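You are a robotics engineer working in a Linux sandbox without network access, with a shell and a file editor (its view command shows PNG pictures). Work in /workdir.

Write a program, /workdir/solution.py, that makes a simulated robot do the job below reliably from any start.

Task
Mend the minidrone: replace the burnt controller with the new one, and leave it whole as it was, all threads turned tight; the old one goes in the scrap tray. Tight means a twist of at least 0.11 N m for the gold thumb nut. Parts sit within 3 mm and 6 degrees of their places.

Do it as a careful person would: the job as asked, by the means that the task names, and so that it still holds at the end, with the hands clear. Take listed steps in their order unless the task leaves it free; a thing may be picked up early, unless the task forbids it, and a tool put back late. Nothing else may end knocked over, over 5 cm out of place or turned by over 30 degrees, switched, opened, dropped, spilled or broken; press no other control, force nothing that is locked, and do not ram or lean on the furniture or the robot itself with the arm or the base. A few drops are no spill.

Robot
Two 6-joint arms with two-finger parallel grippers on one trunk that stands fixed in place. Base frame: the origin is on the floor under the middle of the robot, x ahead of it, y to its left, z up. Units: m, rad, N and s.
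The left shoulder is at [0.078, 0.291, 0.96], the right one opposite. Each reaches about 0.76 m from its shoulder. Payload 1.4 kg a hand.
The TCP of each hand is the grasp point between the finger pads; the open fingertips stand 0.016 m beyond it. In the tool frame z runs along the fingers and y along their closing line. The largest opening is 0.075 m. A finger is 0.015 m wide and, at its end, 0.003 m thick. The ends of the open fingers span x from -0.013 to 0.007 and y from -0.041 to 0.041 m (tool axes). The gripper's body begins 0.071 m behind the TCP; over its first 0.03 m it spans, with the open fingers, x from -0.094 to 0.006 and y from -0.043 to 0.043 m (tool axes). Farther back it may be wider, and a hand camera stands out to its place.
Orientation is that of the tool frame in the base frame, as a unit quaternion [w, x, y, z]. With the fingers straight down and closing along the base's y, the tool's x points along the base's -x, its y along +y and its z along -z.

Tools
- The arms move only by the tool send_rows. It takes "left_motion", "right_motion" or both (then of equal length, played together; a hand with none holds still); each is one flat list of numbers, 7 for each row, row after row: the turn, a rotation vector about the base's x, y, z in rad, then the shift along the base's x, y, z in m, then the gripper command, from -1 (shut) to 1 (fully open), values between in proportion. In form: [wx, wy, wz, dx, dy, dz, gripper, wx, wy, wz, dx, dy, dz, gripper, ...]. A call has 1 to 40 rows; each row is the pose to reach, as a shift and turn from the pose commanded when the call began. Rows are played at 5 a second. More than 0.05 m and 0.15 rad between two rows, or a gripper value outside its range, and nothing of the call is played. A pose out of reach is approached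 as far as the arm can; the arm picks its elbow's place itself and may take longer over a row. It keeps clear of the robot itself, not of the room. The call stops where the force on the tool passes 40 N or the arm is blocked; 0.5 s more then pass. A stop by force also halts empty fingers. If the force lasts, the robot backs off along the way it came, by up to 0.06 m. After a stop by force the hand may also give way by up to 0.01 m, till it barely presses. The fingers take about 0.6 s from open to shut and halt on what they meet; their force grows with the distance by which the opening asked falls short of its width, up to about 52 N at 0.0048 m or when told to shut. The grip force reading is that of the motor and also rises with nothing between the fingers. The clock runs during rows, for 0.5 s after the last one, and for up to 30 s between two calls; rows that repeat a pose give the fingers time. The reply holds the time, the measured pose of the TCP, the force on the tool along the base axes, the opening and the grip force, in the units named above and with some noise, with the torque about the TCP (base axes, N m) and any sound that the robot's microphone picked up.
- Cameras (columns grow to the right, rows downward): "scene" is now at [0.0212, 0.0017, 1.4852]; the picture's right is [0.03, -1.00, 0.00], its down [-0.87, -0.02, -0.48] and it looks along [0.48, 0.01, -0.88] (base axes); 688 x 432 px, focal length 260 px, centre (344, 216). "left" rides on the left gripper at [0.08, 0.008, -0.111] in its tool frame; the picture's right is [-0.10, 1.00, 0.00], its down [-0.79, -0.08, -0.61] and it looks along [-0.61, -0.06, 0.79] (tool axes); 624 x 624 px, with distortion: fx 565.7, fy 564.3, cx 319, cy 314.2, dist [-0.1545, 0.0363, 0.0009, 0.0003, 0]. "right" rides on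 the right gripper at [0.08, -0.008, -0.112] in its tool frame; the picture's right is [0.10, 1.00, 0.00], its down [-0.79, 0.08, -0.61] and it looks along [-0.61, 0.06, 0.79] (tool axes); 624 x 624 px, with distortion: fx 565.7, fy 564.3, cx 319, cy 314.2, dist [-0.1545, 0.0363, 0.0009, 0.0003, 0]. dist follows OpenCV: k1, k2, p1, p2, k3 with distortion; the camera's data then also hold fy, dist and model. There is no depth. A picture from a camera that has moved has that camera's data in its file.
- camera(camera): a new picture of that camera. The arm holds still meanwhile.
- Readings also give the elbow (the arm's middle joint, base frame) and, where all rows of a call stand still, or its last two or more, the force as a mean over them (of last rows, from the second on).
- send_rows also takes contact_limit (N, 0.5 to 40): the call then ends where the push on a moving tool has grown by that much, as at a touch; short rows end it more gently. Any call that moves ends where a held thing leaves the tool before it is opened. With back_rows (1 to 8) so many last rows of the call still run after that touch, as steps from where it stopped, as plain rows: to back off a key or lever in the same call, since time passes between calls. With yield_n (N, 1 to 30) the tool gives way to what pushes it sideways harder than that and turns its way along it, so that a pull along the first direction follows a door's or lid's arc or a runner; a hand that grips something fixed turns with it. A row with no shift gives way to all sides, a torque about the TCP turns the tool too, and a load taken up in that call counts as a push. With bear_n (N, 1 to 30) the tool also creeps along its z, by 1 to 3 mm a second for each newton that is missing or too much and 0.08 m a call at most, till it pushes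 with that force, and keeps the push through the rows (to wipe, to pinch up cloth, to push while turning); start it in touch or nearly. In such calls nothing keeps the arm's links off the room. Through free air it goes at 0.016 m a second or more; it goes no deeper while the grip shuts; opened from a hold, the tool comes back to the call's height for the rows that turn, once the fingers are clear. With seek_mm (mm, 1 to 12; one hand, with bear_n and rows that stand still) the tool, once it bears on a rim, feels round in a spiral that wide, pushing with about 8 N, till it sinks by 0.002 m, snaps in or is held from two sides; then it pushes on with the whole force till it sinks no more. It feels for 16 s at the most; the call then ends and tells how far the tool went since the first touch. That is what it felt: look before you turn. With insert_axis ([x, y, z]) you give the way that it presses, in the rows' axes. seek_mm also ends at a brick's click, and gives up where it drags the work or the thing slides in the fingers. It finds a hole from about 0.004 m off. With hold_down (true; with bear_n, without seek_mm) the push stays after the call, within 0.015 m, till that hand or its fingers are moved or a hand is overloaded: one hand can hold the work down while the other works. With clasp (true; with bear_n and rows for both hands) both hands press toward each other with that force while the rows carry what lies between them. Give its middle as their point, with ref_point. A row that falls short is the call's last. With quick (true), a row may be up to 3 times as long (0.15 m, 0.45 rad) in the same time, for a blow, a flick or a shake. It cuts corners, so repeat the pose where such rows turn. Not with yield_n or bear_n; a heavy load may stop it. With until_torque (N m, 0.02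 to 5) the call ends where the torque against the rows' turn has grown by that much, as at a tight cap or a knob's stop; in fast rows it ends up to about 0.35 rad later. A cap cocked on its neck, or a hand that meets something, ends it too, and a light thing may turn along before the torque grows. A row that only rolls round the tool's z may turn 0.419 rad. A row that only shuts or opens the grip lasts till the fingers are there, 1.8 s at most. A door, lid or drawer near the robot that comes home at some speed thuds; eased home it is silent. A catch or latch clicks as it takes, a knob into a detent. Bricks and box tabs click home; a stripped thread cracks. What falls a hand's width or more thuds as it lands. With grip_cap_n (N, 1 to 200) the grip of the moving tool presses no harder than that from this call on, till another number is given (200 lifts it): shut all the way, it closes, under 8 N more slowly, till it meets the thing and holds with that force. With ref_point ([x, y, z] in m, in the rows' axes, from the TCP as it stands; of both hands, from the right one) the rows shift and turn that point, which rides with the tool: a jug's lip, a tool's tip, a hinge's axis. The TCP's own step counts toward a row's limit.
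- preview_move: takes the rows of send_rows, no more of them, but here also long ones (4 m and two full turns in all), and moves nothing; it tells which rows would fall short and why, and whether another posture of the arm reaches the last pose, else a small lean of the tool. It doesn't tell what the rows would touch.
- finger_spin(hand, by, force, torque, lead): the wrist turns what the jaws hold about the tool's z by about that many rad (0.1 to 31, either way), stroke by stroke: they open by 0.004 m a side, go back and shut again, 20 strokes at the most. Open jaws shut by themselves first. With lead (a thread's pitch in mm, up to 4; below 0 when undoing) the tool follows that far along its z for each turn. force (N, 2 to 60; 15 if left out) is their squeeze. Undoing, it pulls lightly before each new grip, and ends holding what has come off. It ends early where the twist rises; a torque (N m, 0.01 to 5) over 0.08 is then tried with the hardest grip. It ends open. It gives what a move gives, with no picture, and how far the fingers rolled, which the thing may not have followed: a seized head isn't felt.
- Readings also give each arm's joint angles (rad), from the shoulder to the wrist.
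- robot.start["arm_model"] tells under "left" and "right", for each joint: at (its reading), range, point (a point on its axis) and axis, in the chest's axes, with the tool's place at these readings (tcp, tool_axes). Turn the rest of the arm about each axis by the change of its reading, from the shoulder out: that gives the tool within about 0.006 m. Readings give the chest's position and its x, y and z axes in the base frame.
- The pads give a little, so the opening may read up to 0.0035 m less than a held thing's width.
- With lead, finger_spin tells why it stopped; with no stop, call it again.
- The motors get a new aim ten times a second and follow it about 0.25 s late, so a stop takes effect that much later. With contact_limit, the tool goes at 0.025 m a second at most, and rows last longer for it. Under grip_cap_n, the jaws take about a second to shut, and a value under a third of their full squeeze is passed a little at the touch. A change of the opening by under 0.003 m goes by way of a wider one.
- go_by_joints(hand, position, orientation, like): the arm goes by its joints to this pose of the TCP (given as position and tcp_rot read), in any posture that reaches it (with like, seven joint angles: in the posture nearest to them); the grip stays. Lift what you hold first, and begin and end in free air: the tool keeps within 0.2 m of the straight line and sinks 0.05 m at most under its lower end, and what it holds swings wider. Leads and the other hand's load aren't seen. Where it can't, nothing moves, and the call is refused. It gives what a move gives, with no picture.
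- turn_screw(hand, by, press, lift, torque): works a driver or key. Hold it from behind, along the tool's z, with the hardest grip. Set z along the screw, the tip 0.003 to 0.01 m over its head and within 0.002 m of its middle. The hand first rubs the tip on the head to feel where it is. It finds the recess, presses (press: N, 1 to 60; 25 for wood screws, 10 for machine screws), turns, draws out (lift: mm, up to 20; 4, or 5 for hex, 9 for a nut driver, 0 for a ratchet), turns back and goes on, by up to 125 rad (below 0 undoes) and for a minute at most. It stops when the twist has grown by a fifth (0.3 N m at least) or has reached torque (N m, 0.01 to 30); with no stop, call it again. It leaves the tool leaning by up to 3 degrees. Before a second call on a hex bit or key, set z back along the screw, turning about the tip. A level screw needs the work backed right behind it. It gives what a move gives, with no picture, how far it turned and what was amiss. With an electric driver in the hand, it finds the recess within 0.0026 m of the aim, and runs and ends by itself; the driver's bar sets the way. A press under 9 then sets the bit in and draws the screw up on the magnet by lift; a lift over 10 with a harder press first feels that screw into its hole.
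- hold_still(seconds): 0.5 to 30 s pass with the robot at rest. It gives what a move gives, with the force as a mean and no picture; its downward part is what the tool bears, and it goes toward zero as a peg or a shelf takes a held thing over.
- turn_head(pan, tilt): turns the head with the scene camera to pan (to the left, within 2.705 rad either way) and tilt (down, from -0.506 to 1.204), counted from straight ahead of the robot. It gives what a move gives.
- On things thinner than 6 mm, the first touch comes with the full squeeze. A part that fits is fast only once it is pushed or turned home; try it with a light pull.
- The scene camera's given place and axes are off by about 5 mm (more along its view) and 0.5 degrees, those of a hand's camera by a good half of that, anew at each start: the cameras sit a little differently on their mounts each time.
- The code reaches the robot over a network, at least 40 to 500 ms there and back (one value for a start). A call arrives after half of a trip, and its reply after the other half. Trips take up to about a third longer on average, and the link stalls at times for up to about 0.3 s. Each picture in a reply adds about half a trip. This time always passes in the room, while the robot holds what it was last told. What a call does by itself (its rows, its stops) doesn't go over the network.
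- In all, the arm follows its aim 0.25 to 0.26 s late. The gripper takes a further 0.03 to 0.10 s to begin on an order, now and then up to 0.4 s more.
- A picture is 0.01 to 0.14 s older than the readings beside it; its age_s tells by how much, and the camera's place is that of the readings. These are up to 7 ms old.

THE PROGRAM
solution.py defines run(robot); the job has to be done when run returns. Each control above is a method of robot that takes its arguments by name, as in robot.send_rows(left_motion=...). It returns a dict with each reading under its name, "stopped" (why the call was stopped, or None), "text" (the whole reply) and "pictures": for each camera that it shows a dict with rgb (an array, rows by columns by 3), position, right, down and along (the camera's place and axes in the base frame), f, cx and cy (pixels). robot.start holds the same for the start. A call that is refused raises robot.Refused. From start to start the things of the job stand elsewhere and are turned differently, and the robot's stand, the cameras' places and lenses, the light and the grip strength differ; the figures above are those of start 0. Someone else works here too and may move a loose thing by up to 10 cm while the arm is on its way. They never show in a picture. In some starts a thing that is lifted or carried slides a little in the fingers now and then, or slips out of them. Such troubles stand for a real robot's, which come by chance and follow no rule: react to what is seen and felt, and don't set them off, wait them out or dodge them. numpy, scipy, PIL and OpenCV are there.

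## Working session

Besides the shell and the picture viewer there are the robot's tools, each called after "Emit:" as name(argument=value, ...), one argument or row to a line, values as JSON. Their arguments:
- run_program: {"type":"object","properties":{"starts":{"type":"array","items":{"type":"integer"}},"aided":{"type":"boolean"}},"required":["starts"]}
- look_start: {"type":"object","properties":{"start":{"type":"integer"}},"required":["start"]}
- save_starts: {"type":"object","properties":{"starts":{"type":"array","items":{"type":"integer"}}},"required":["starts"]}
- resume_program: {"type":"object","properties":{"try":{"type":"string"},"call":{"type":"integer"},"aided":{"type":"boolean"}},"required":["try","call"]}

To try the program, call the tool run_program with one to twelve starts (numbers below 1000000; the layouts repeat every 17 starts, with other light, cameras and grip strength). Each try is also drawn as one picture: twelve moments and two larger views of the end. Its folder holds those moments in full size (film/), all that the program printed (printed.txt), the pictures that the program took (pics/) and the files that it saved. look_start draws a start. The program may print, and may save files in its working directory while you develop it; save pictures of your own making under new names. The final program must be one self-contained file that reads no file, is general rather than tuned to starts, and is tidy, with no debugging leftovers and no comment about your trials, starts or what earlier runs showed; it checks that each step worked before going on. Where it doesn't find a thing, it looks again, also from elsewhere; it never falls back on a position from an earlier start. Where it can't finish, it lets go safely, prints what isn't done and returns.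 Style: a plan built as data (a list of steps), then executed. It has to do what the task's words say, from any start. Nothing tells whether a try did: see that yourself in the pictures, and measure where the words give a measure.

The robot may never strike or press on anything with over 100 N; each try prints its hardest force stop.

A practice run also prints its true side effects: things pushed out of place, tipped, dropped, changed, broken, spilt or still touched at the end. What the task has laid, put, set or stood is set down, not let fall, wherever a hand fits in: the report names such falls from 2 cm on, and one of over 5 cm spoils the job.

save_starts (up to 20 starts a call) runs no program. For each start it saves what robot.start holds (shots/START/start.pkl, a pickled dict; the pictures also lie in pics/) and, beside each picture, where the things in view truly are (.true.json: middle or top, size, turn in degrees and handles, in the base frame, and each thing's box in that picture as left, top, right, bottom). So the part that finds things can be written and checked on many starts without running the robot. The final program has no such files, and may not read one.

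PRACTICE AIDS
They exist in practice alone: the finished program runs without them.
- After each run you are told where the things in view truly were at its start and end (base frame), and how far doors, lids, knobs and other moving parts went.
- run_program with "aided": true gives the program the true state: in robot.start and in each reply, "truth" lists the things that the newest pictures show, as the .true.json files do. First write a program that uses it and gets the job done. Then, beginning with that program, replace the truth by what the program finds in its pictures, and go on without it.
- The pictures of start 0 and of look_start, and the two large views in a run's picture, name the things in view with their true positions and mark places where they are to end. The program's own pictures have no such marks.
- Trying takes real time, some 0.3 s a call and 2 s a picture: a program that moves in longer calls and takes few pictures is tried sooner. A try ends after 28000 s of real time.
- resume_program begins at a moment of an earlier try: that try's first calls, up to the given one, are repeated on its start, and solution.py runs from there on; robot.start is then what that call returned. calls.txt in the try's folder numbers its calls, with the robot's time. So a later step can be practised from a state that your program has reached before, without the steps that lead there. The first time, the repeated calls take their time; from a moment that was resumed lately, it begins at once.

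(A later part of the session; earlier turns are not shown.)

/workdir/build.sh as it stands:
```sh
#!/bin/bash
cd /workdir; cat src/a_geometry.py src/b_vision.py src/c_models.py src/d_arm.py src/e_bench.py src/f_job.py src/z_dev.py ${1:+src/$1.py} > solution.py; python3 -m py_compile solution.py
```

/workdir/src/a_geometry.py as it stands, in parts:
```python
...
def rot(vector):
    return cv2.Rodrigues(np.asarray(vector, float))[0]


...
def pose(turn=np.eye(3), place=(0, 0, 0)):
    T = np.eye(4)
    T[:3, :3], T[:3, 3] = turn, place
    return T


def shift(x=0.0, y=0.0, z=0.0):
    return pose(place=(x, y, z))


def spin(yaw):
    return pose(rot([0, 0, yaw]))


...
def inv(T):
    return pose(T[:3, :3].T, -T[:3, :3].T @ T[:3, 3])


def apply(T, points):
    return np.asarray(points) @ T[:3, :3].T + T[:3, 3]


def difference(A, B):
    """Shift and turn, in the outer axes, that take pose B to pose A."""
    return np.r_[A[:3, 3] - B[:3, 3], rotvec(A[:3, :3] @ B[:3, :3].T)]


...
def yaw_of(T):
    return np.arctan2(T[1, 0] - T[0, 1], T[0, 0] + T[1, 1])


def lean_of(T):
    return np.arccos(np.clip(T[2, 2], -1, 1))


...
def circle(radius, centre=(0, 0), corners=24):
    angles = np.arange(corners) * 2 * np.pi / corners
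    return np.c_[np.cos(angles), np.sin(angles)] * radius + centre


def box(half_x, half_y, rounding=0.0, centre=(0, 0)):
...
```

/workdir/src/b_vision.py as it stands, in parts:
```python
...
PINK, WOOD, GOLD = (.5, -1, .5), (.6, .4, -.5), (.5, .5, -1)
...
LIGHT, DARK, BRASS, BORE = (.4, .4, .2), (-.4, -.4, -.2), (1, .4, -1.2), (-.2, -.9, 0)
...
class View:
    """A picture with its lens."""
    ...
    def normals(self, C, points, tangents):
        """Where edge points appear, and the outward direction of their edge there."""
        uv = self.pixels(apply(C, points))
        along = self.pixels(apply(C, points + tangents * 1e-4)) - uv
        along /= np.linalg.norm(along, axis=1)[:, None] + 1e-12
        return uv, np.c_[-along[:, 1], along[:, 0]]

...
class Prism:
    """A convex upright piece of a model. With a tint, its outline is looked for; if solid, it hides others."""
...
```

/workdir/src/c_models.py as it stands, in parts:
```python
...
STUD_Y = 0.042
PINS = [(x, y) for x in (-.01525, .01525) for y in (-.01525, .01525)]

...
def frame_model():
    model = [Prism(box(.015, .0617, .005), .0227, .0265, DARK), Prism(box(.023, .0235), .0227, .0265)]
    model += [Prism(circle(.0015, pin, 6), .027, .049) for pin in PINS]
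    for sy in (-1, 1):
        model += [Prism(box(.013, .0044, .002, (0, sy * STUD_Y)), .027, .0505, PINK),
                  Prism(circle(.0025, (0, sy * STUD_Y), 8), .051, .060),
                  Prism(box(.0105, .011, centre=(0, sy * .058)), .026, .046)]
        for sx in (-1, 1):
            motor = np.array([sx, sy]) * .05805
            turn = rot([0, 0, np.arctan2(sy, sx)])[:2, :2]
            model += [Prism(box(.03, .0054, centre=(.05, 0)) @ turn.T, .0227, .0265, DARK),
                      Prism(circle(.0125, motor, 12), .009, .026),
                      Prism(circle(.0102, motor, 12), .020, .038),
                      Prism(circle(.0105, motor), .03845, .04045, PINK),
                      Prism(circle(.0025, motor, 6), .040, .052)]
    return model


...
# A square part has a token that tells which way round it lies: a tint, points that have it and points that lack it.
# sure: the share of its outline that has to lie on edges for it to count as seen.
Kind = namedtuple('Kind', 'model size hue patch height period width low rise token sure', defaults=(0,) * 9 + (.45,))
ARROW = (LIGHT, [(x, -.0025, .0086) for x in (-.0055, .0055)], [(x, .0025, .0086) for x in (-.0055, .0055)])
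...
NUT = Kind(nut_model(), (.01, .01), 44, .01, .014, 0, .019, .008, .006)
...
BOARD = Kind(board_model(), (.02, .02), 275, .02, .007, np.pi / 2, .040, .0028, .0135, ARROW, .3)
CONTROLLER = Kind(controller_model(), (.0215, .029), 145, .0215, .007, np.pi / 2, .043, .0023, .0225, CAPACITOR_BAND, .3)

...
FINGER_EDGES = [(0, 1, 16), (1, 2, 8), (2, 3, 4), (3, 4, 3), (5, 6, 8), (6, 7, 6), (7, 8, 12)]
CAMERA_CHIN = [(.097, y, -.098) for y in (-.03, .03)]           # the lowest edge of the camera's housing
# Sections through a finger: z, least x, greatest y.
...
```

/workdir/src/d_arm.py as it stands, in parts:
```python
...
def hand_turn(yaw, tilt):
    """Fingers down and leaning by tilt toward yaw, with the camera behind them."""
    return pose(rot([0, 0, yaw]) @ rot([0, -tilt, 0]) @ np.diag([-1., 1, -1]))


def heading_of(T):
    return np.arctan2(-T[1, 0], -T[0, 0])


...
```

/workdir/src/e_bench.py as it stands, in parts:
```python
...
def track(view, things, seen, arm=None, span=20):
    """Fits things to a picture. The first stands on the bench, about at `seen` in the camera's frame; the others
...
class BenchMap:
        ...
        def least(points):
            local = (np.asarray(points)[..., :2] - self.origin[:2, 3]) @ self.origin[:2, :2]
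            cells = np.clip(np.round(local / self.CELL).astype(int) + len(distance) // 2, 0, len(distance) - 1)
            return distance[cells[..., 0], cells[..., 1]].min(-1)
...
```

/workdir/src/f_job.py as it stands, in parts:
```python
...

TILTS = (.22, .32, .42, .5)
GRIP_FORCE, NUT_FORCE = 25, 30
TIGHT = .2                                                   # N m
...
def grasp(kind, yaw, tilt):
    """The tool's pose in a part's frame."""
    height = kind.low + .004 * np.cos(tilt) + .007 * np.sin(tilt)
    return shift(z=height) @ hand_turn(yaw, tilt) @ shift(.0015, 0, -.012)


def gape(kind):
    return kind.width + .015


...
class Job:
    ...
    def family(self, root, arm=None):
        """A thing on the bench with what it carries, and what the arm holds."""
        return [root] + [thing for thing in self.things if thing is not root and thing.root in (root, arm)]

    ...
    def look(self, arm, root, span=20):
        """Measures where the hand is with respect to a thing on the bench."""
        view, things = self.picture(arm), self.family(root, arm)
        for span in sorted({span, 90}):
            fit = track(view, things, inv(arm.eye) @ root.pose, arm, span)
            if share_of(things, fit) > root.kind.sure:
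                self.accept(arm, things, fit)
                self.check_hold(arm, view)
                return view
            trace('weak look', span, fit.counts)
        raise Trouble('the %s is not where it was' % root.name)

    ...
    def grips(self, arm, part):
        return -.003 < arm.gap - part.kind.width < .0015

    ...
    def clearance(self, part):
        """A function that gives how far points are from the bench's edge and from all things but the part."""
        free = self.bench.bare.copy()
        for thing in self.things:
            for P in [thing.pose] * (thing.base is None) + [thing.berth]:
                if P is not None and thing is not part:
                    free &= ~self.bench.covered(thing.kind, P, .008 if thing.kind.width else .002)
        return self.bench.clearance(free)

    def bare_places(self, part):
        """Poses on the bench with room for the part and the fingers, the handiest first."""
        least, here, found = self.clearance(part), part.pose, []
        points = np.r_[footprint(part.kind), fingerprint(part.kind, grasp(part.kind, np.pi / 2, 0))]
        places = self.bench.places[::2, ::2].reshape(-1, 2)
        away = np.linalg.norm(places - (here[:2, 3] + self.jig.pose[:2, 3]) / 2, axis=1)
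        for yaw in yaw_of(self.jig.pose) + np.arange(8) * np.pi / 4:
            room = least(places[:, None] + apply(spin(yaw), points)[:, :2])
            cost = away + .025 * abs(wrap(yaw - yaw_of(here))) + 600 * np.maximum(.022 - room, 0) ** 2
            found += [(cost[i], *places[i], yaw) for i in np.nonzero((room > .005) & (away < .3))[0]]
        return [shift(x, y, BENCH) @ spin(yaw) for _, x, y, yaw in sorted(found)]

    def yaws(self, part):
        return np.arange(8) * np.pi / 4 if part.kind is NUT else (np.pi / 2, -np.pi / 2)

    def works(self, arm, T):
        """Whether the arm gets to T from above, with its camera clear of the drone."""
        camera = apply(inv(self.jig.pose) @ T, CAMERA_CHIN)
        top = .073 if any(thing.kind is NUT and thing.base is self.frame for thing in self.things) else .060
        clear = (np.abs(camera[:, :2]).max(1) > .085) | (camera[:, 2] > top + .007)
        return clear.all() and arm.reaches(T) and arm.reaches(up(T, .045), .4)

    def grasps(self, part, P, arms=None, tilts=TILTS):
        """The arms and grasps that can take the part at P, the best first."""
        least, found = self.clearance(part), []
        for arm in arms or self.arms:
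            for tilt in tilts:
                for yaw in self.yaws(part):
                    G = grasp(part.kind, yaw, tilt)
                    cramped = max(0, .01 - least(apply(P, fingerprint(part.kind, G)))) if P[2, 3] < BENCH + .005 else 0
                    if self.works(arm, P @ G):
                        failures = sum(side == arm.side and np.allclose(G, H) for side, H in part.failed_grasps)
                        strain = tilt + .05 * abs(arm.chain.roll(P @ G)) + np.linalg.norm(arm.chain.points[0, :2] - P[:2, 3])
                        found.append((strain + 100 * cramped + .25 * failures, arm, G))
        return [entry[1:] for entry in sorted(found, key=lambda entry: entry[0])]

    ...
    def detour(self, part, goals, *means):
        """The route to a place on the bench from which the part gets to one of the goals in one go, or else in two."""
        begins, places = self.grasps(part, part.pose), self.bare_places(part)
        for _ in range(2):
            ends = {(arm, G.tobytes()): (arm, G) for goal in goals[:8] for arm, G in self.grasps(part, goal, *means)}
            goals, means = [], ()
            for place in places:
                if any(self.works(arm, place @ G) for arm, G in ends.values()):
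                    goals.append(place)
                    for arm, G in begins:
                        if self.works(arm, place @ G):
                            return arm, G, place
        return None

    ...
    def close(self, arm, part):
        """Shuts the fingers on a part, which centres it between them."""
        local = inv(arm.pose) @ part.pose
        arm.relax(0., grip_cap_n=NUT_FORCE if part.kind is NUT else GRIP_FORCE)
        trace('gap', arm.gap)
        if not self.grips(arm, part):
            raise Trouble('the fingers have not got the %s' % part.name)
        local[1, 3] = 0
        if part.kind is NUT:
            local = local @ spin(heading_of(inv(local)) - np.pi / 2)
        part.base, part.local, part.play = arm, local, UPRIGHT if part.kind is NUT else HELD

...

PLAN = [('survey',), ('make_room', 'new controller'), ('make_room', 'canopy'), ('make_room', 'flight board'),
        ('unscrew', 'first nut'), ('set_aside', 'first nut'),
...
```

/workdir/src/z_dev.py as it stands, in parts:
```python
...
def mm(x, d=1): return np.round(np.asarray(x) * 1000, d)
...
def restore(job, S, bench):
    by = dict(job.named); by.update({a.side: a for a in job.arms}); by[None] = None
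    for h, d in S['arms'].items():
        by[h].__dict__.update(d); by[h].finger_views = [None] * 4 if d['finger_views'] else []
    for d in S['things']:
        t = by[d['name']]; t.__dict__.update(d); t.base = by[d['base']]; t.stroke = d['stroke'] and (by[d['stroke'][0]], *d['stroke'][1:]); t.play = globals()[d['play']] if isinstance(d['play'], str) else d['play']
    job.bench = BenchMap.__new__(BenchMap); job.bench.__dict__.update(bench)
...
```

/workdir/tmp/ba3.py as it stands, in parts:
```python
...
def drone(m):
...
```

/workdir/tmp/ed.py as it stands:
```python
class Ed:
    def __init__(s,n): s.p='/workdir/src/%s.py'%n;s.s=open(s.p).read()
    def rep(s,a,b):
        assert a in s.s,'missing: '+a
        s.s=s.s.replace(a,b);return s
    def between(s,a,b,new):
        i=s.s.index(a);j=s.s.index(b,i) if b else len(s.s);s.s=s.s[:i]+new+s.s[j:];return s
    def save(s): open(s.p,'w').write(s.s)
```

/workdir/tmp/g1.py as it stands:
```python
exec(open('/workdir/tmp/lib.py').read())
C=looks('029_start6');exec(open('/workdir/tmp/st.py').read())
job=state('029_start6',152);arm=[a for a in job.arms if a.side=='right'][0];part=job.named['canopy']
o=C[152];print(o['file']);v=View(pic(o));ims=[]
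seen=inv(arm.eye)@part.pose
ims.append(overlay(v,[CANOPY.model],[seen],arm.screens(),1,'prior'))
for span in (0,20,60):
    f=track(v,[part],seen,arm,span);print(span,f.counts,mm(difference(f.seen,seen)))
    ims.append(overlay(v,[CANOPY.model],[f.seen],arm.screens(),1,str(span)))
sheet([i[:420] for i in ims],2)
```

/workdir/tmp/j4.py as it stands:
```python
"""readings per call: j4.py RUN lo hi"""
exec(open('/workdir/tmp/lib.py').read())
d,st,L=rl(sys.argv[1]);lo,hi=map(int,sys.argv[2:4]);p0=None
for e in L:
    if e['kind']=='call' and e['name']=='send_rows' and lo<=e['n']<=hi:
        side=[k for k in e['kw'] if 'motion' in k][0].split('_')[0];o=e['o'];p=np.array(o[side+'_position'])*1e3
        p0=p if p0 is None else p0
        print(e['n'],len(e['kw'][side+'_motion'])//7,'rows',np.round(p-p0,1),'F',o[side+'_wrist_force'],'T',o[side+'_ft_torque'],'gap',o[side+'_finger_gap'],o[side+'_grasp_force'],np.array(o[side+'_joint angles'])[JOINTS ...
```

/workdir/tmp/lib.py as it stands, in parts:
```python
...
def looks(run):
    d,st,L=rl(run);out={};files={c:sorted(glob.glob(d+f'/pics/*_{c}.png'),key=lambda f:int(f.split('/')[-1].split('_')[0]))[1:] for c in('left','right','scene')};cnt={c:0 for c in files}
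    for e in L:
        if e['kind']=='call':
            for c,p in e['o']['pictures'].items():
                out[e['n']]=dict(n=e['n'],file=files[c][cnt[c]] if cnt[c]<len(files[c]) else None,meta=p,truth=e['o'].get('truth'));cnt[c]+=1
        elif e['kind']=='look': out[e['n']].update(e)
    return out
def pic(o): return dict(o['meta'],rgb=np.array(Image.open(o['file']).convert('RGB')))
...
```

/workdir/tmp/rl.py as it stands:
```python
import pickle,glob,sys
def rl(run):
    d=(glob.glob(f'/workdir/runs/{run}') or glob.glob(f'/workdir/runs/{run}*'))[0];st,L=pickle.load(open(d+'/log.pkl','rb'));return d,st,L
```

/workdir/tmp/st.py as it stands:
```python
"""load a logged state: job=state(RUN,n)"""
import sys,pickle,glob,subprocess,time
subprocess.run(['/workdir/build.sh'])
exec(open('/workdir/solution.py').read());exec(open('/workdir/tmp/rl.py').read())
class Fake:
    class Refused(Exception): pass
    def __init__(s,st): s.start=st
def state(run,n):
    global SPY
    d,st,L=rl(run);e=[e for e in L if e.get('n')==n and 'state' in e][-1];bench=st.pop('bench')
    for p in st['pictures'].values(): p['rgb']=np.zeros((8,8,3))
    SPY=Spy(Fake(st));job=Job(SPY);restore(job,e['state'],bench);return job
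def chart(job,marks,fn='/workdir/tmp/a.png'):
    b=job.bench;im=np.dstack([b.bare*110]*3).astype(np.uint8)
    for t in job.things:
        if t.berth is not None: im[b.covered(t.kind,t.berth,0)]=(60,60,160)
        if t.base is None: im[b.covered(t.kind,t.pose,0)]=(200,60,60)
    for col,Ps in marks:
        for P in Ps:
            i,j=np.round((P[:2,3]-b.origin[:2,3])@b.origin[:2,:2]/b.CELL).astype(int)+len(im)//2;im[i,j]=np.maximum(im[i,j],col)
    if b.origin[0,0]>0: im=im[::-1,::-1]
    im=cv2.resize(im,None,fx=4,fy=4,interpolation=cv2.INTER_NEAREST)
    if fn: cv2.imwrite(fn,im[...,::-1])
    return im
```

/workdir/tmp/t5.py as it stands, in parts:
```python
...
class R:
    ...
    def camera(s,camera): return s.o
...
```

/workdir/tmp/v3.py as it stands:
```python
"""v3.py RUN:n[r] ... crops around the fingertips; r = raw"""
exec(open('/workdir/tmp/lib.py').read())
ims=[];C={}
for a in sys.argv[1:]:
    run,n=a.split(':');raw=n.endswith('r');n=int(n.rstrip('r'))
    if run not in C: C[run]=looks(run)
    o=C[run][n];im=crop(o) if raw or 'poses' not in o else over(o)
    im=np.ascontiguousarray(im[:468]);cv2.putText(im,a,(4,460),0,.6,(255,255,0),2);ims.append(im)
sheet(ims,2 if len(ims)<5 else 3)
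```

View /workdir/tmp/a.png

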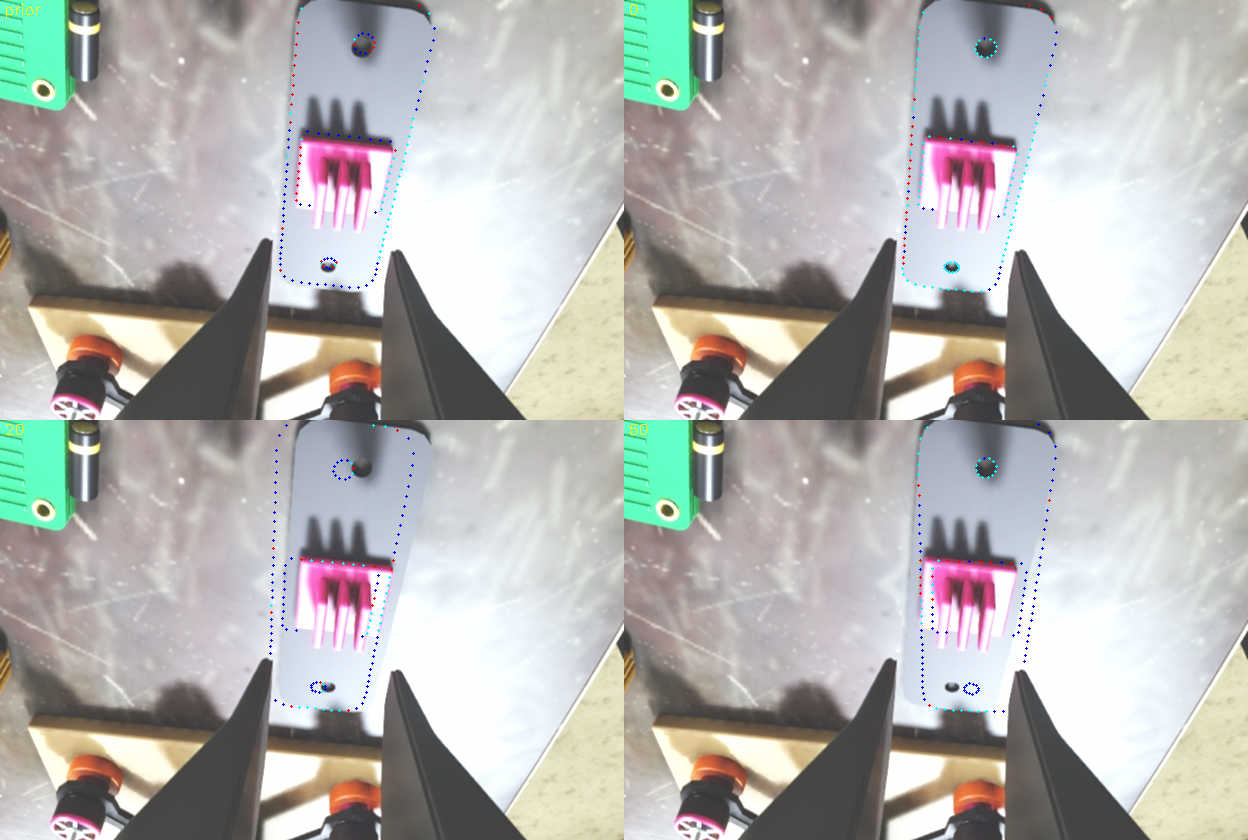

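```bash
cd /workdir && cat > tmp/e30.py <<'EOF'
exec(open('/workdir/tmp/ed.py').read())
Ed('b_vision').between("    weights = -np.c_[tints", "            row, column", """
    def strength(u, v, normal, tint):
        window = slopes[v - half:v + half + 1, u - half:u + half + 1]
        if tint.any():
            return np.clip(window @ -np.outer(normal, tint).ravel(), -3, 8)
        return np.minimum(.5 * np.linalg.norm(window[..., :3] * normal[0] + window[..., 3:] * normal[1], axis=2), 5)

    for turn in turns:
        for scale in scales:
            cells = np.round(((uv - middle) @ rot([0, 0, turn])[:2, :2].T * scale + middle - 1.5) / 4).astype(int) + rim
            score = sum(map(strength, *cells.T, normals.astype(np.float32), tints.astype(np.float32)))
""").save()
EOF
cat > tmp/g2.py <<'EOF'
"""coarse-search test: perturb logged looks, count recoveries"""
exec(open('/workdir/tmp/lib.py').read())
exec(open('/workdir/tmp/st.py').read())
import time,collections
rng=np.random.default_rng(0);res=collections.defaultdict(list);t0=time.time()
for s in (0,2,5,6,7,8,12):
    run='029_start%d'%s;C=looks(run);job=None;cnt=collections.Counter()
    d,st,L=rl(run);bench=st['bench']
    for n,o in C.items():
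        if 'poses' not in o or not o['file']: continue
        root=next(iter(o['poses']));key=root+('+' if root=='jig' and 'canopy' in o['poses'] else '')
        cnt[key]+=1
        if root=='jig' and cnt[key]%16!=1: continue
        if job is None: job=state(run,n)
        restore(job,o['state'],bench);arm=[a for a in job.arms if a.side==o['side']][0];v=View(pic(o))
        things=job.family(job.named[root],arm);seen=o['seen']
        P=job.named[root].pose;bad=inv(arm.eye)@shift(*rng.normal(0,.004,2),rng.normal(0,.002))@P@spin(rng.normal(0,.03))
        f=track(v,things,bad,arm,60)
        res[key].append(np.linalg.norm(difference(f.seen,seen)[:3])<.002)
print({k:'%d/%d'%(sum(v),len(v)) for k,v in res.items()},round(time.time()-t0))
EOF
python3 tmp/g2.py; python3 tmp/e30.py && python3 tmp/g2.py
```

```text
{'jig+': '36/36', 'first nut': '29/33', 'second nut': '19/30', 'canopy': '31/34', 'jig': '14/14', 'flight board': '39/39', 'scrap tray': '19/21', 'new controller': '76/76'} 47
{'jig+': '36/36', 'first nut': '27/33', 'second nut': '21/30', 'canopy': '31/34', 'jig': '14/14', 'flight board': '39/39', 'scrap tray': '19/21', 'new controller': '76/76'} 43
```

```bash
cd /workdir && python3 tmp/g1.py && sed -i 's/        res\[key\].append.*/        e=difference(f.seen,seen)[:3];ray=seen[:3,3]\/np.linalg.norm(seen[:3,3]);side=np.linalg.norm(e-ray*(e@ray));res[key].append(side<.001 and abs(e@ray)<.004)\n        if not res[key][-1]: print(run,n,key,mm(side),mm(e@ray),f.counts[0],o["counts"][root])/' tmp/g2.py && python3 tmp/g2.py
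```

```text
/workdir/runs/029_start6/pics/186_right.png
0 [[ 80.7227 134.    ]] [-0.5  1.5 -0.2 -3.3  3.7  0.8]
20 [[ 83.7605 135.    ]] [-0.5  1.5 -0.2 -2.9  3.   0.2]
60 [[ 81.7824 135.    ]] [-0.5  1.6  0.3  0.1  4.1  0.4]
029_start0 198 scrap tray 1.9 -1.9 [54. 56.] (np.float64(39.86219263076782), np.float64(56.0))
029_start2 176 scrap tray 2.1 -1.2 [44.7286 45.    ] (np.float64(44.0), np.float64(45.0))
029_start7 321 first nut 0.3 -4.3 [59.1933 70.    ] (np.float64(57.58381948471069), np.float64(70.0))
029_start8 292 canopy 2.2 0.7 [ 32.126 113.   ] (np.float64(59.90100309252739), np.float64(109.0))
029_start8 333 jig+ 1.2 1.1 [49.0291 52.    ] (np.float64(50.0), np.float64(52.0))
029_start12 364 second nut 0.1 4.1 [47.8178 70.    ] (np.float64(47.4705114364624), np.float64(70.0))
{'jig+': '35/36', 'first nut': '32/33', 'second nut': '29/30', 'canopy': '33/34', 'jig': '14/14', 'flight board': '39/39', 'scrap tray': '19/21', 'new controller': '76/76'} 46
```

```bash
cd /workdir && python3 - <<'EOF'
exec(open('/workdir/tmp/rl.py').read());import numpy as np
d,st,L=rl('029_start4');last=None
for e in L:
    if e['kind']=='call':
        for t in e['o'].get('truth') or []:
            if t['name']=='scrap tray' and 'centre' in t:
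                if last is None or np.abs(np.array(t['centre'])-last).max()>.0015: print(e['n'],t['centre'],t['yaw']);last=np.array(t['centre'])
EOF
grep -n -E "=====|set down|route|stroke" runs/029_start4/trace.txt | head -30; sed -n '/===== scrap/,/===== fit new/p' runs/029_start4/trace.txt
```

```text
1 [0.521, 0.282, 0.794] -90.0
195 [0.526, 0.282, 0.794] -90.0
196 [0.528, 0.282, 0.794] -89.0
243 [0.531, 0.283, 0.794] -90.0
1:  0.0 n=0 ===== survey
2:  9.9 n=4 ===== make_room new controller
3:  9.9 n=4 ===== make_room canopy
4:  9.9 n=4 ===== make_room flight board
5:  9.9 n=4 ===== unscrew first nut
6:  9.9 n=4 stroke left [ 0.5  -1.46  0.54]
70:191.7 n=73 ===== set_aside first nut
71:191.7 n=73 set down first nut [-112.  -16.] -1.57 room 16.0
79:210.4 n=85 ===== unscrew second nut
80:210.4 n=85 stroke left [ 0.26 -1.61  0.99]
132:362.7 n=145 ===== set_aside second nut
133:362.7 n=145 set down second nut [  8. 104.] 0.0 room 12.0
142:383.1 n=158 ===== set_aside canopy
143:383.1 n=158 route canopy left [-96. 152.   0.] 0.0 -1.57
159:432.8 n=185 set down canopy [-96. 152.] 0.0 room 12.0
167:451.3 n=197 ===== read_arrow flight board
170:456.1 n=199 ===== set_aside flight board
171:456.1 n=199 route flight board left [ -96. -136.    0.] 1.57 -1.57
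180:475.3 n=210 set down flight board [ -96. -136.] 1.57 room 16.0
188:496.4 n=223 ===== scrap burnt controller
191:502.0 n=225 route burnt controller left [ -2. 171.   4.] 1.57 -1.57
207:538.9 n=247 ===== fit new controller
213:554.6 n=252 route new controller right [ -32. -200.    0.] 0.79 1.42
223:580.3 n=264 set down new controller [ -32. -200.] 0.79 room 22.0
234:606.3 n=279 route new controller left [ 1.  0. 26.] -0.0 -0.79
267:677.6 n=320 ===== fit flight board
271:682.9 n=322 route flight board left [ 1.  0. 35.] 0.0 -0.01
280:693.0 n=328 route flight board left [ 1.  0. 35.] 0.0 0.02
307:744.8 n=359 ===== fit canopy
310:749.2 n=361 route canopy left [ 0.  0. 52.] 0.0 -1.57
496.4 n=223 ===== scrap burnt controller
502.0 n=225 find scrap tray False 0.68 0.01
502.0 n=225    look scrap tray scr:74/110 jump [-3.  -1.5  0.9]
502.0 n=225 route burnt controller left [ -2. 171.   4.] 1.57 -1.57
507.1 n=227    look jig jig:97/98 fra:158/260 bur:109/131 jump [-0.7  0.9 -2.1]
510.9 n=229    look jig jig:86/90 fra:132/222 bur:107/130 jump [ 0.6 -0.7  1.4]
510.9 n=229 servo [-0.4  0.1  1.7 -5.   0.1 -0.1]
515.2 n=232 lowered 0.9
515.2 n=233    look jig jig:79/82 fra:126/212 bur:105/129 jump [-0.1 -0.5  0.2]
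515.2 n=233 straddle [-0.3  0.8  1.1  3.   5.7 -0.3]
517.0 n=234 gap 0.042
520.3 n=236    look jig jig:80/81 fra:127/217 bur:120/137 jump [-0.3 -0.2 -1.6]
526.0 n=238    look scrap tray scr:43/48 bur:115/137 jump [2.2 0.2 1.9]
530.5 n=240 press 9.5 9.7
531.8 n=241 press 4.5 5.3
533.1 n=242 press -0.5 4.8
534.5 n=243 press -5.5 4.2
538.9 n=247    look scrap tray scr:36/58 bur:119/154 jump [ 0.6  0.2 -1.7]
538.9 n=247 in the tray [3.1 0.1 7. ] 0.778
538.9 n=247 ===== fit new controller
```

```bash
cd /workdir && sed -n 143,167p runs/029_start4/trace.txt; python3 tmp/v3.py 029_start4:187 029_start4:196 029_start4:238 029_start4:247
```

```text
383.1 n=158 route canopy left [-96. 152.   0.] 0.0 -1.57
392.4 n=160    look jig jig:99/100 fra:79/125 bur:5/18 fli:20/30 can:98/120 jump [ 0.9  3.4 -0.4]
396.3 n=162    look jig jig:91/93 fra:96/171 bur:7/18 fli:13/16 can:94/118 jump [-0.2 -0.3 -0.5]
396.3 n=162 servo [-3.6  0.7 -2.6 -5.  23.1 -5.6]
400.2 n=164    look jig jig:87/92 fra:90/166 bur:9/18 fli:13/16 can:98/120 jump [ 0.2 -0.4 -0. ]
400.2 n=164 servo [-2.5  1.1  0.7 -1.6 11.4 -2.9]
404.0 n=166    look jig jig:87/90 fra:94/163 bur:2/18 fli:14/17 can:99/121 jump [0.2 0.  0.4]
404.0 n=166 servo [-0.3  0.2  0.6 -0.4  0.4  0.5]
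408.9 n=169 lowered -5.6
415.2 n=173 lowered -5.0
421.7 n=177 lowered -4.6
428.1 n=181 lowered -0.2
428.1 n=182    look jig jig:84/86 fra:106/176 bur:8/17 fli:11/12 can:88/110 jump [ 0.1  0.4 -0.5]
428.1 n=182 straddle [-0.2 -0.6 -0.8 -0.3 -1.5  2.5]
429.9 n=183 gap 0.016
432.8 n=185    look jig jig:93/94 fra:99/161 bur:0/0 fli:0/0 can:84/112 jump [-0.7 -0.9  0.9]
432.8 n=185 set down canopy [-96. 152.] 0.0 room 12.0
437.4 n=187    look jig jig:17/35 fra:29/106 bur:4/20 fli:98/132 can:80/112 jump [-1.2 -2.  -0.7]
441.7 n=189 press 14.1 11.9
443.0 n=190 press 9.1 7.3
444.3 n=191 press 4.1 2.9
445.6 n=192 press -0.9 -0.5
446.9 n=193 press -5.9 -0.8
451.3 n=197    look canopy can:81/132 jump [-0.   0.3 -0.7]
451.3 n=197 ===== read_arrow flight boardTraceback (most recent call last):
  File "/workdir/tmp/v3.py", line 7, in <module>
    o=C[run][n];im=crop(o) if raw or 'poses' not in o else over(o)
      ~~~~~~^^^
KeyError: 196
```

```bash
cd /workdir && python3 tmp/v3.py 029_start4:187 029_start4:197 029_start4:238 029_start4:247 && python3 tmp/j4.py 029_start4 188 197 | cut -c1-200; python3 - <<'EOF'
exec(open('/workdir/tmp/rl.py').read());import numpy as np
d,st,L=rl('029_start4');last=None
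for e in L:
    if e['kind']=='call' and (186<e['n']<198 or 238<=e['n']<248):
        print(e['n'],[(t['name'][:6],t['centre'],t['yaw'],t['tilt']) for t in e['o'].get('truth') or [] if t['name'] in('scrap tray','canopy plate' if e['n']<200 else 'burnt controller') and 'centre' in t])
EOF
```

```text
188 6 rows [0. 0. 0.] F [-0.3, -1.1, 3.1] T [0.06, 0.13, 0.05] gap 0.0149 22.5 [ 0.072  0.525  1.763  0.824  1.279 -1.477] 
189 4 rows [-0.5  1.3 -7. ] F [-1.7, 0.5, 1.9] T [0.11, 0.06, 0.07] gap 0.0149 22.4 [ 0.068  0.539  1.775  0.801  1.278 -1.478] 
190 3 rows [ -1.4   1.  -11.6] F [-0.5, 0.0, 1.1] T [0.03, 0.1, 0.04] gap 0.0149 22.6 [ 0.068  0.552  1.777  0.798  1.278 -1.482] 
191 3 rows [  0.2   0.9 -15.9] F [-0.9, -0.1, 2.5] T [0.07, 0.09, 0.06] gap 0.0149 22.6 [ 0.068  0.564  1.777  0.782  1.278 -1.482] 
192 3 rows [  0.1   1.1 -19.4] F [1.2, -0.7, 4.7] T [0.19, 0.08, 0.03] gap 0.0149 22.0 [ 0.068  0.567  1.787  0.766  1.278 -1.482] 
193 3 rows [  0.2   1.1 -19.8] F [-0.8, -0.8, 7.3] T [0.12, 0.03, 0.02] gap 0.0149 22.2 [ 0.068  0.567  1.787  0.766  1.278 -1.482] 
194 1 rows [  0.3   0.8 -18.9] F [-1.4, -1.3, 2.2] T [0.07, -0.12, 0.01] gap 0.0149 22.9 [ 0.068  0.565  1.785  0.768  1.278 -1.48 ] 
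195 3 rows [  0.2   0.6 -18.6] F [-2.2, -0.3, -0.1] T [-0.01, 0.01, 0.0] gap 0.0313 0.0 [ 0.07   0.565  1.785  0.768  1.278 -1.48 ] 
196 7 rows [ 2.2 -1.   8.4] F [-0.1, -0.8, -3.8] T [-0.04, -0.07, -0.01] gap 0.0313 0.1 [ 0.073  0.524  1.731  0.864  1.279 -1.48 ] 
187 [('canopy', [0.437, 0.261, 0.834], -90.0, 0), ('scrap ', [0.521, 0.282, 0.794], -90.0, 0)]
188 [('canopy', [0.438, 0.262, 0.81], -90.0, 0), ('scrap ', [0.521, 0.282, 0.794], -90.0, 0)]
189 [('canopy', [0.438, 0.263, 0.802], -90.0, 1), ('scrap ', [0.521, 0.282, 0.794], -90.0, 0)]
190 [('canopy', [0.437, 0.263, 0.798], -90.0, 1), ('scrap ', [0.521, 0.282, 0.794], -90.0, 0)]
191 [('canopy', [0.438, 0.263, 0.793], -90.0, 1), ('scrap ', [0.521, 0.282, 0.794], -90.0, 0)]
192 [('canopy', [0.438, 0.263, 0.79], -90.0, 1), ('scrap ', [0.521, 0.282, 0.794], -90.0, 0)]
193 [('canopy', [0.438, 0.263, 0.79], -90.0, 1), ('scrap ', [0.521, 0.282, 0.794], -90.0, 0)]
194 [('canopy', [0.438, 0.263, 0.79], -90.0, 1), ('scrap ', [0.521, 0.282, 0.794], -90.0, 0)]
195 [('canopy', [0.438, 0.263, 0.79], -90.0, 0), ('scrap ', [0.526, 0.282, 0.794], -90.0, 0)]
196 [('canopy', [0.438, 0.263, 0.79], -90.0, 0), ('scrap ', [0.528, 0.282, 0.794], -89.0, 0)]
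197 [('canopy', [0.438, 0.263, 0.79], -90.0, 0), ('scrap ', [0.528, 0.282, 0.794], -89.0, 0)]
238 [('burnt ', [0.528, 0.283, 0.857], -1.0, 2), ('scrap ', [0.528, 0.282, 0.794], -89.0, 0)]
239 [('burnt ', [0.53, 0.284, 0.798], 0.0, 1), ('scrap ', [0.528, 0.282, 0.794], -89.0, 0)]
240 [('burnt ', [0.53, 0.284, 0.793], 1.0, 1), ('scrap ', [0.528, 0.282, 0.794], -89.0, 0)]
241 [('burnt ', [0.531, 0.284, 0.789], 1.0, 1), ('scrap ', [0.528, 0.282, 0.794], -89.0, 0)]
242 [('burnt ', [0.531, 0.284, 0.789], 1.0, 1), ('scrap ', [0.529, 0.283, 0.794], -89.0, 0)]
243 [('burnt ', [0.533, 0.284, 0.789], 1.0, 1), ('scrap ', [0.531, 0.283, 0.794], -90.0, 0)]
244 [('burnt ', [0.533, 0.284, 0.789], 1.0, 1), ('scrap ', [0.531, 0.283, 0.794], -90.0, 0)]
245 [('burnt ', [0.534, 0.284, 0.788], 1.0, 0), ('scrap ', [0.531, 0.283, 0.794], -90.0, 0)]
246 [('burnt ', [0.534, 0.284, 0.788], 1.0, 0), ('scrap ', [0.531, 0.283, 0.794], -90.0, 0)]
247 [('burnt ', [0.534, 0.284, 0.788], 1.0, 0), ('scrap ', [0.531, 0.283, 0.794], -90.0, 0)]
```

View /workdir/tmp/a.png

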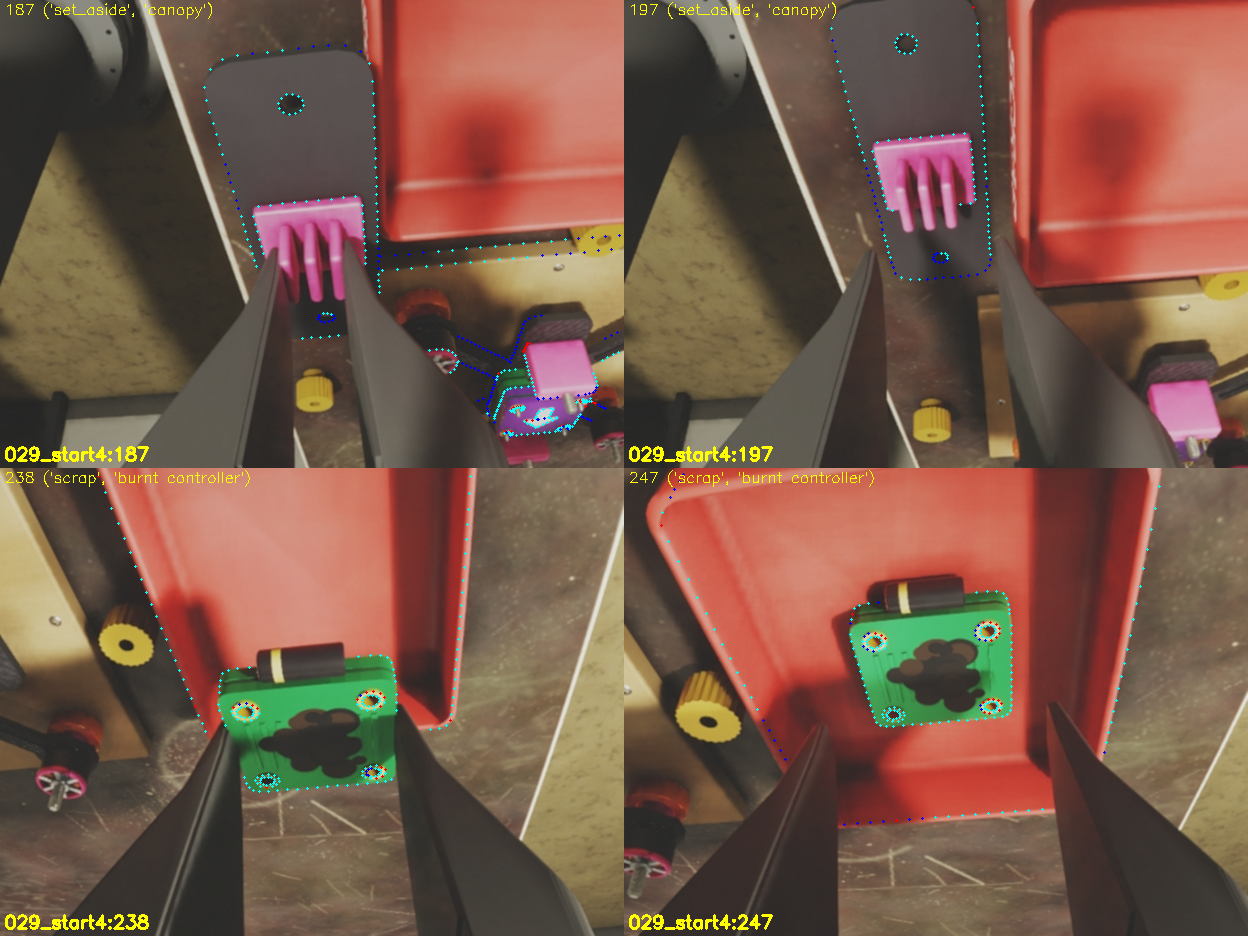

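```bash
cd /workdir && cat > tmp/e31.py <<'EOF'
exec(open('/workdir/tmp/ed.py').read())
Ed('c_models').rep("""# sure: the share of its outline that has to lie on edges for it to count as seen.
Kind = namedtuple('Kind', 'model size hue patch height period width low rise token sure', defaults=(0,) * 9 + (.45,))""",
"""# sure: the share of its outline that has to lie on edges for it to count as seen; bulge: what sticks out toward +y.
Kind = namedtuple('Kind', 'model size hue patch height period width low rise token sure bulge',
                  defaults=(0,) * 9 + (.45, 0))""").rep("CAPACITOR_BAND, .3)","CAPACITOR_BAND, .3, .007)").save()
e=Ed('f_job')
e.rep("TILTS = (.22, .32, .42, .5)\n","TILTS, FAR_TILTS = (.22, .32, .42, .5), (.32, .5, .58, .66)\n")
e.rep("""    return shift(z=height) @ hand_turn(yaw, tilt) @ shift(.0015, 0, -.012)""","""    return shift(0, kind.bulge / 2 * abs(np.cos(yaw)), height) @ hand_turn(yaw, tilt) @ shift(.0015, 0, -.012)""")
e.rep("return kind.width + .015","return kind.width + kind.bulge / 2 + .015")
e.rep("return -.003 < arm.gap - part.kind.width < .0015","return -.003 < arm.gap - part.kind.width < .002 + part.kind.bulge")
e.rep("for span in sorted({span, 90}):","for span in dict.fromkeys((span, 90, 0)):")
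e.rep(".008 if thing.kind.width else .002)",".008 if thing.kind.width else .005 if thing is self.tray else .002)")
e.rep("""        for yaw in yaw_of(self.jig.pose) + np.arange(8) * np.pi / 4:
            room = least(places[:, None] + apply(spin(yaw), points)[:, :2])
            cost = away + .025""","""        stretch = np.min([np.linalg.norm(places - arm.chain.points[0, :2], axis=1) for arm in self.arms], 0)
        for yaw in yaw_of(self.jig.pose) + np.arange(8) * np.pi / 4:
            room = least(places[:, None] + apply(spin(yaw), points)[:, :2])
            cost = away + 2 * np.maximum(stretch - .46, 0) + .025""")
e.rep("""    def yaws(self, part):
        return np.arange(8) * np.pi / 4 if part.kind is NUT else (np.pi / 2, -np.pi / 2)
""","""    def yaws(self, part, far=False):
        \"\"\"The ways to grip a part. Only one that lies far out is also gripped the way that does not suit the drone.\"\"\"
        return np.arange(8) * np.pi / 4 if part.kind is NUT else (np.pi / 2, -np.pi / 2) + (0, np.pi) * far
""")
e.rep("def grasps(self, part, P, arms=None, tilts=TILTS):","def grasps(self, part, P, arms=None, tilts=TILTS, far=False):")
e.rep("""                for yaw in self.yaws(part):
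                    G = grasp""","""                for yaw in self.yaws(part, far):
                    G = grasp""")
e.rep("""        begins, places = self.grasps(part, part.pose), self.bare_places(part)
        for _ in range(2):
""","""        begins = self.grasps(part, part.pose) or self.grasps(part, part.pose, None, FAR_TILTS, part.base is None)
        places = self.bare_places(part) if begins else []
        for _ in range(2):
""")
e.rep("        local[1, 3] = 0\n","        local[1, 3] = -local[1, 1] * part.kind.bulge / 2\n")
e.rep("PLAN = [('survey',), ('make_room', 'new controller'), ('make_room', 'canopy'), ('make_room', 'flight board'),",
"PLAN = [('survey',), ('find', 'scrap tray'),\n        ('make_room', 'new controller'), ('make_room', 'canopy'), ('make_room', 'flight board'),")
e.save()
EOF
python3 tmp/e31.py && cat > tmp/p1.py <<'EOF'
exec(open('/workdir/tmp/st.py').read())
for run,n,name in (('029_start0',273,'flight board'),('029_start5',331,'canopy')):
    job=state(run,n);part=job.named[name];t=time.time()
    w=job.detour(part,[job.frame.pose@part.seat])
    print(w and (w[0].side,round(heading_of(part.pose@w[1]),2),round(np.pi-lean_of(w[1]),2),mm((inv(job.jig.pose)@w[2])[:3,3],0),yaw_of(w[2])),time.time()-t)
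EOF
python3 tmp/p1.py; cat tmp/resume.py
```

```text
None 0.09323859214782715
('left', np.float64(0.05), np.float64(0.5), array([104., 160.,   0.]), np.float64(0.00102552571746233)) 0.5022838115692139
exec(open('/workdir/tmp/rl.py').read());import base64,zlib
d,st,L=rl(sys.argv[1]);n=int(sys.argv[2])
e=[e for e in L if e.get('n')==n and 'state' in e][-1];bench=st.pop('bench')
if e['kind']=='look':
    exec(open('/workdir/tmp/lib.py').read());a=e['state']['arms'][e['side']];pass
open('/workdir/solution.py','a').write('\nRESUME = %r\n'%base64.b64encode(zlib.compress(pickle.dumps((st,e['state'],bench,n)))))
```

```bash
cd /workdir && cat > tmp/e32.py <<'EOF'
exec(open('/workdir/tmp/ed.py').read())
Ed('c_models').rep("CAMERA_CHIN = [(.097, y, -.098) for y in (-.03, .03)]           # the lowest edge of the camera's housing",
"CAMERA_CHIN = [(.097, y, -.098) for y in (-.03, -.01, .01, .03)]   # the lowest edge of the camera's housing").rep("""PINS = [(x, y)""","""MOTORS = [(x, y) for x in (-.05805, .05805) for y in (-.05805, .05805)]
PINS = [(x, y)""").rep("""        for sx in (-1, 1):
            motor = np.array([sx, sy]) * .05805
            turn = rot([0, 0, np.arctan2(sy, sx)])[:2, :2]
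            model += [Prism(box(.03, .0054, centre=(.05, 0)) @ turn.T, .0227, .0265, DARK),
                      Prism(circle(.0125, motor, 12), .009, .026),
                      Prism(circle(.0102, motor, 12), .020, .038),
                      Prism(circle(.0105, motor), .03845, .04045, PINK),
                      Prism(circle(.0025, motor, 6), .040, .052)]
""","""    for motor in MOTORS:
        turn = rot([0, 0, np.arctan2(motor[1], motor[0])])[:2, :2]
        model += [Prism(box(.03, .0054, centre=(.05, 0)) @ turn.T, .0227, .0265, DARK),
                  Prism(circle(.0125, motor, 12), .009, .026),
                  Prism(circle(.0102, motor, 12), .020, .038),
                  Prism(circle(.0105, motor), .03845, .04045, PINK),
                  Prism(circle(.0025, motor, 6), .040, .052)]
""").save()
e=Ed('f_job')
e.between("        camera = apply(inv(self.jig.pose) @ T, CAMERA_CHIN)","        return clear.all()","""        camera = apply(inv(self.jig.pose) @ T, CAMERA_CHIN)[:, None]
        top = .073 if self.named['canopy'].base is self.frame else .060
        peaks = np.array([(*motor, .055) for motor in MOTORS] + [(0, y, top) for y in (-STUD_Y, 0, STUD_Y)])
        clear = (np.linalg.norm((camera - peaks)[..., :2], axis=-1) > .033) | (camera[..., 2] > peaks[:, 2] + .007)
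""")
e.save()
EOF
python3 tmp/e32.py && python3 tmp/p1.py && ./build.sh && python3 tmp/resume.py 029_start0 273
```

```text
('left', np.float64(0.05), np.float64(0.58), array([ -32., -136.,    0.]), np.float64(1.5775424399206839)) 0.36495018005371094
('left', np.float64(0.05), np.float64(0.5), array([104., 160.,   0.]), np.float64(0.00102552571746233)) 0.3679652214050293
```

```bash
cd /workdir && sed -i "s/^if e\['kind'\]=='look':/e['state']['index']+=int(sys.argv[3]) if len(sys.argv)>3 else 0\nif e['kind']=='look':/" tmp/resume.py && ./build.sh && python3 tmp/resume.py 029_start0 273 1 && tail -c 100 solution.py
```

```text
z2DbPIbx309z77Rlnkdz7NRl/kz63xP7bIf3nAn93jdz37v2GRP73HBlnkz+9BXIS4CHGRjblIqE2ojq087Sab0KP/C3wLoZY='
```

Emit:
resume_program(
  try="029_start0",
  call=273,
  aided=true,
)

```text
start 0: the program ran to its end; ended at 1136 s after 259 calls; force stops 0; side effects: none; picture: runs/030_start0/film.png
truly, at the start (base frame, m): new controller middle [0.442, -0.155, 0.784], turned -41.0 degrees; purple flight board middle [0.484, 0.06, 0.82], turned -90.0 degrees; canopy plate middle [0.484, 0.06, 0.842], turned -90.0 degrees; gold thumb nut middle [0.484, 0.102, 0.844], turned -90.0 degrees; gold thumb nut middle [0.484, 0.018, 0.844], turned -90.0 degrees; burnt controller middle [0.484, 0.064, 0.811], turned -90.0 degrees; scrap tray top [0.471, 0.232, 0.784], turned 90.0 degrees; scrap tray middle [0.471, 0.232, 0.794], turned -90.0 degrees; minidrone frame middle [0.484, 0.06, 0.815], turned -90.0 degrees
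truly, at the end (base frame, m): new controller middle [0.484, 0.064, 0.811], turned -92.0 degrees; purple flight board middle [0.484, 0.06, 0.82], turned -92.0 degrees; canopy plate middle [0.484, 0.06, 0.842], turned -90.0 degrees; gold thumb nut middle [0.484, 0.102, 0.844], turned -67.0 degrees; gold thumb nut middle [0.484, 0.018, 0.844], turned -41.0 degrees; burnt controller middle [0.467, 0.234, 0.788], turned 0.0 degrees; scrap tray top [0.471, 0.232, 0.784], turned 90.0 degrees; scrap tray middle [0.471, 0.232, 0.794], turned -90.0 degrees; minidrone frame middle [0.484, 0.06, 0.815], turned -90.0 degrees; capacitor middle [0.671, -0.351, 0.79], turned -170.0 degrees
truly, parts that move: beeper switch turns from -16 (shut) to 16 (open) degrees: -16 at the start, -16 to -16 on the way, -16 at the end; transmitter model wheel turns from 0 (shut) to 360 (open) degrees: -0 at the start, -0 to -0 on the way, -0 at the end
1135.7 n=532 MENDED []
```

```bash
cd /workdir && ./build.sh
```

```text
(no output)
```

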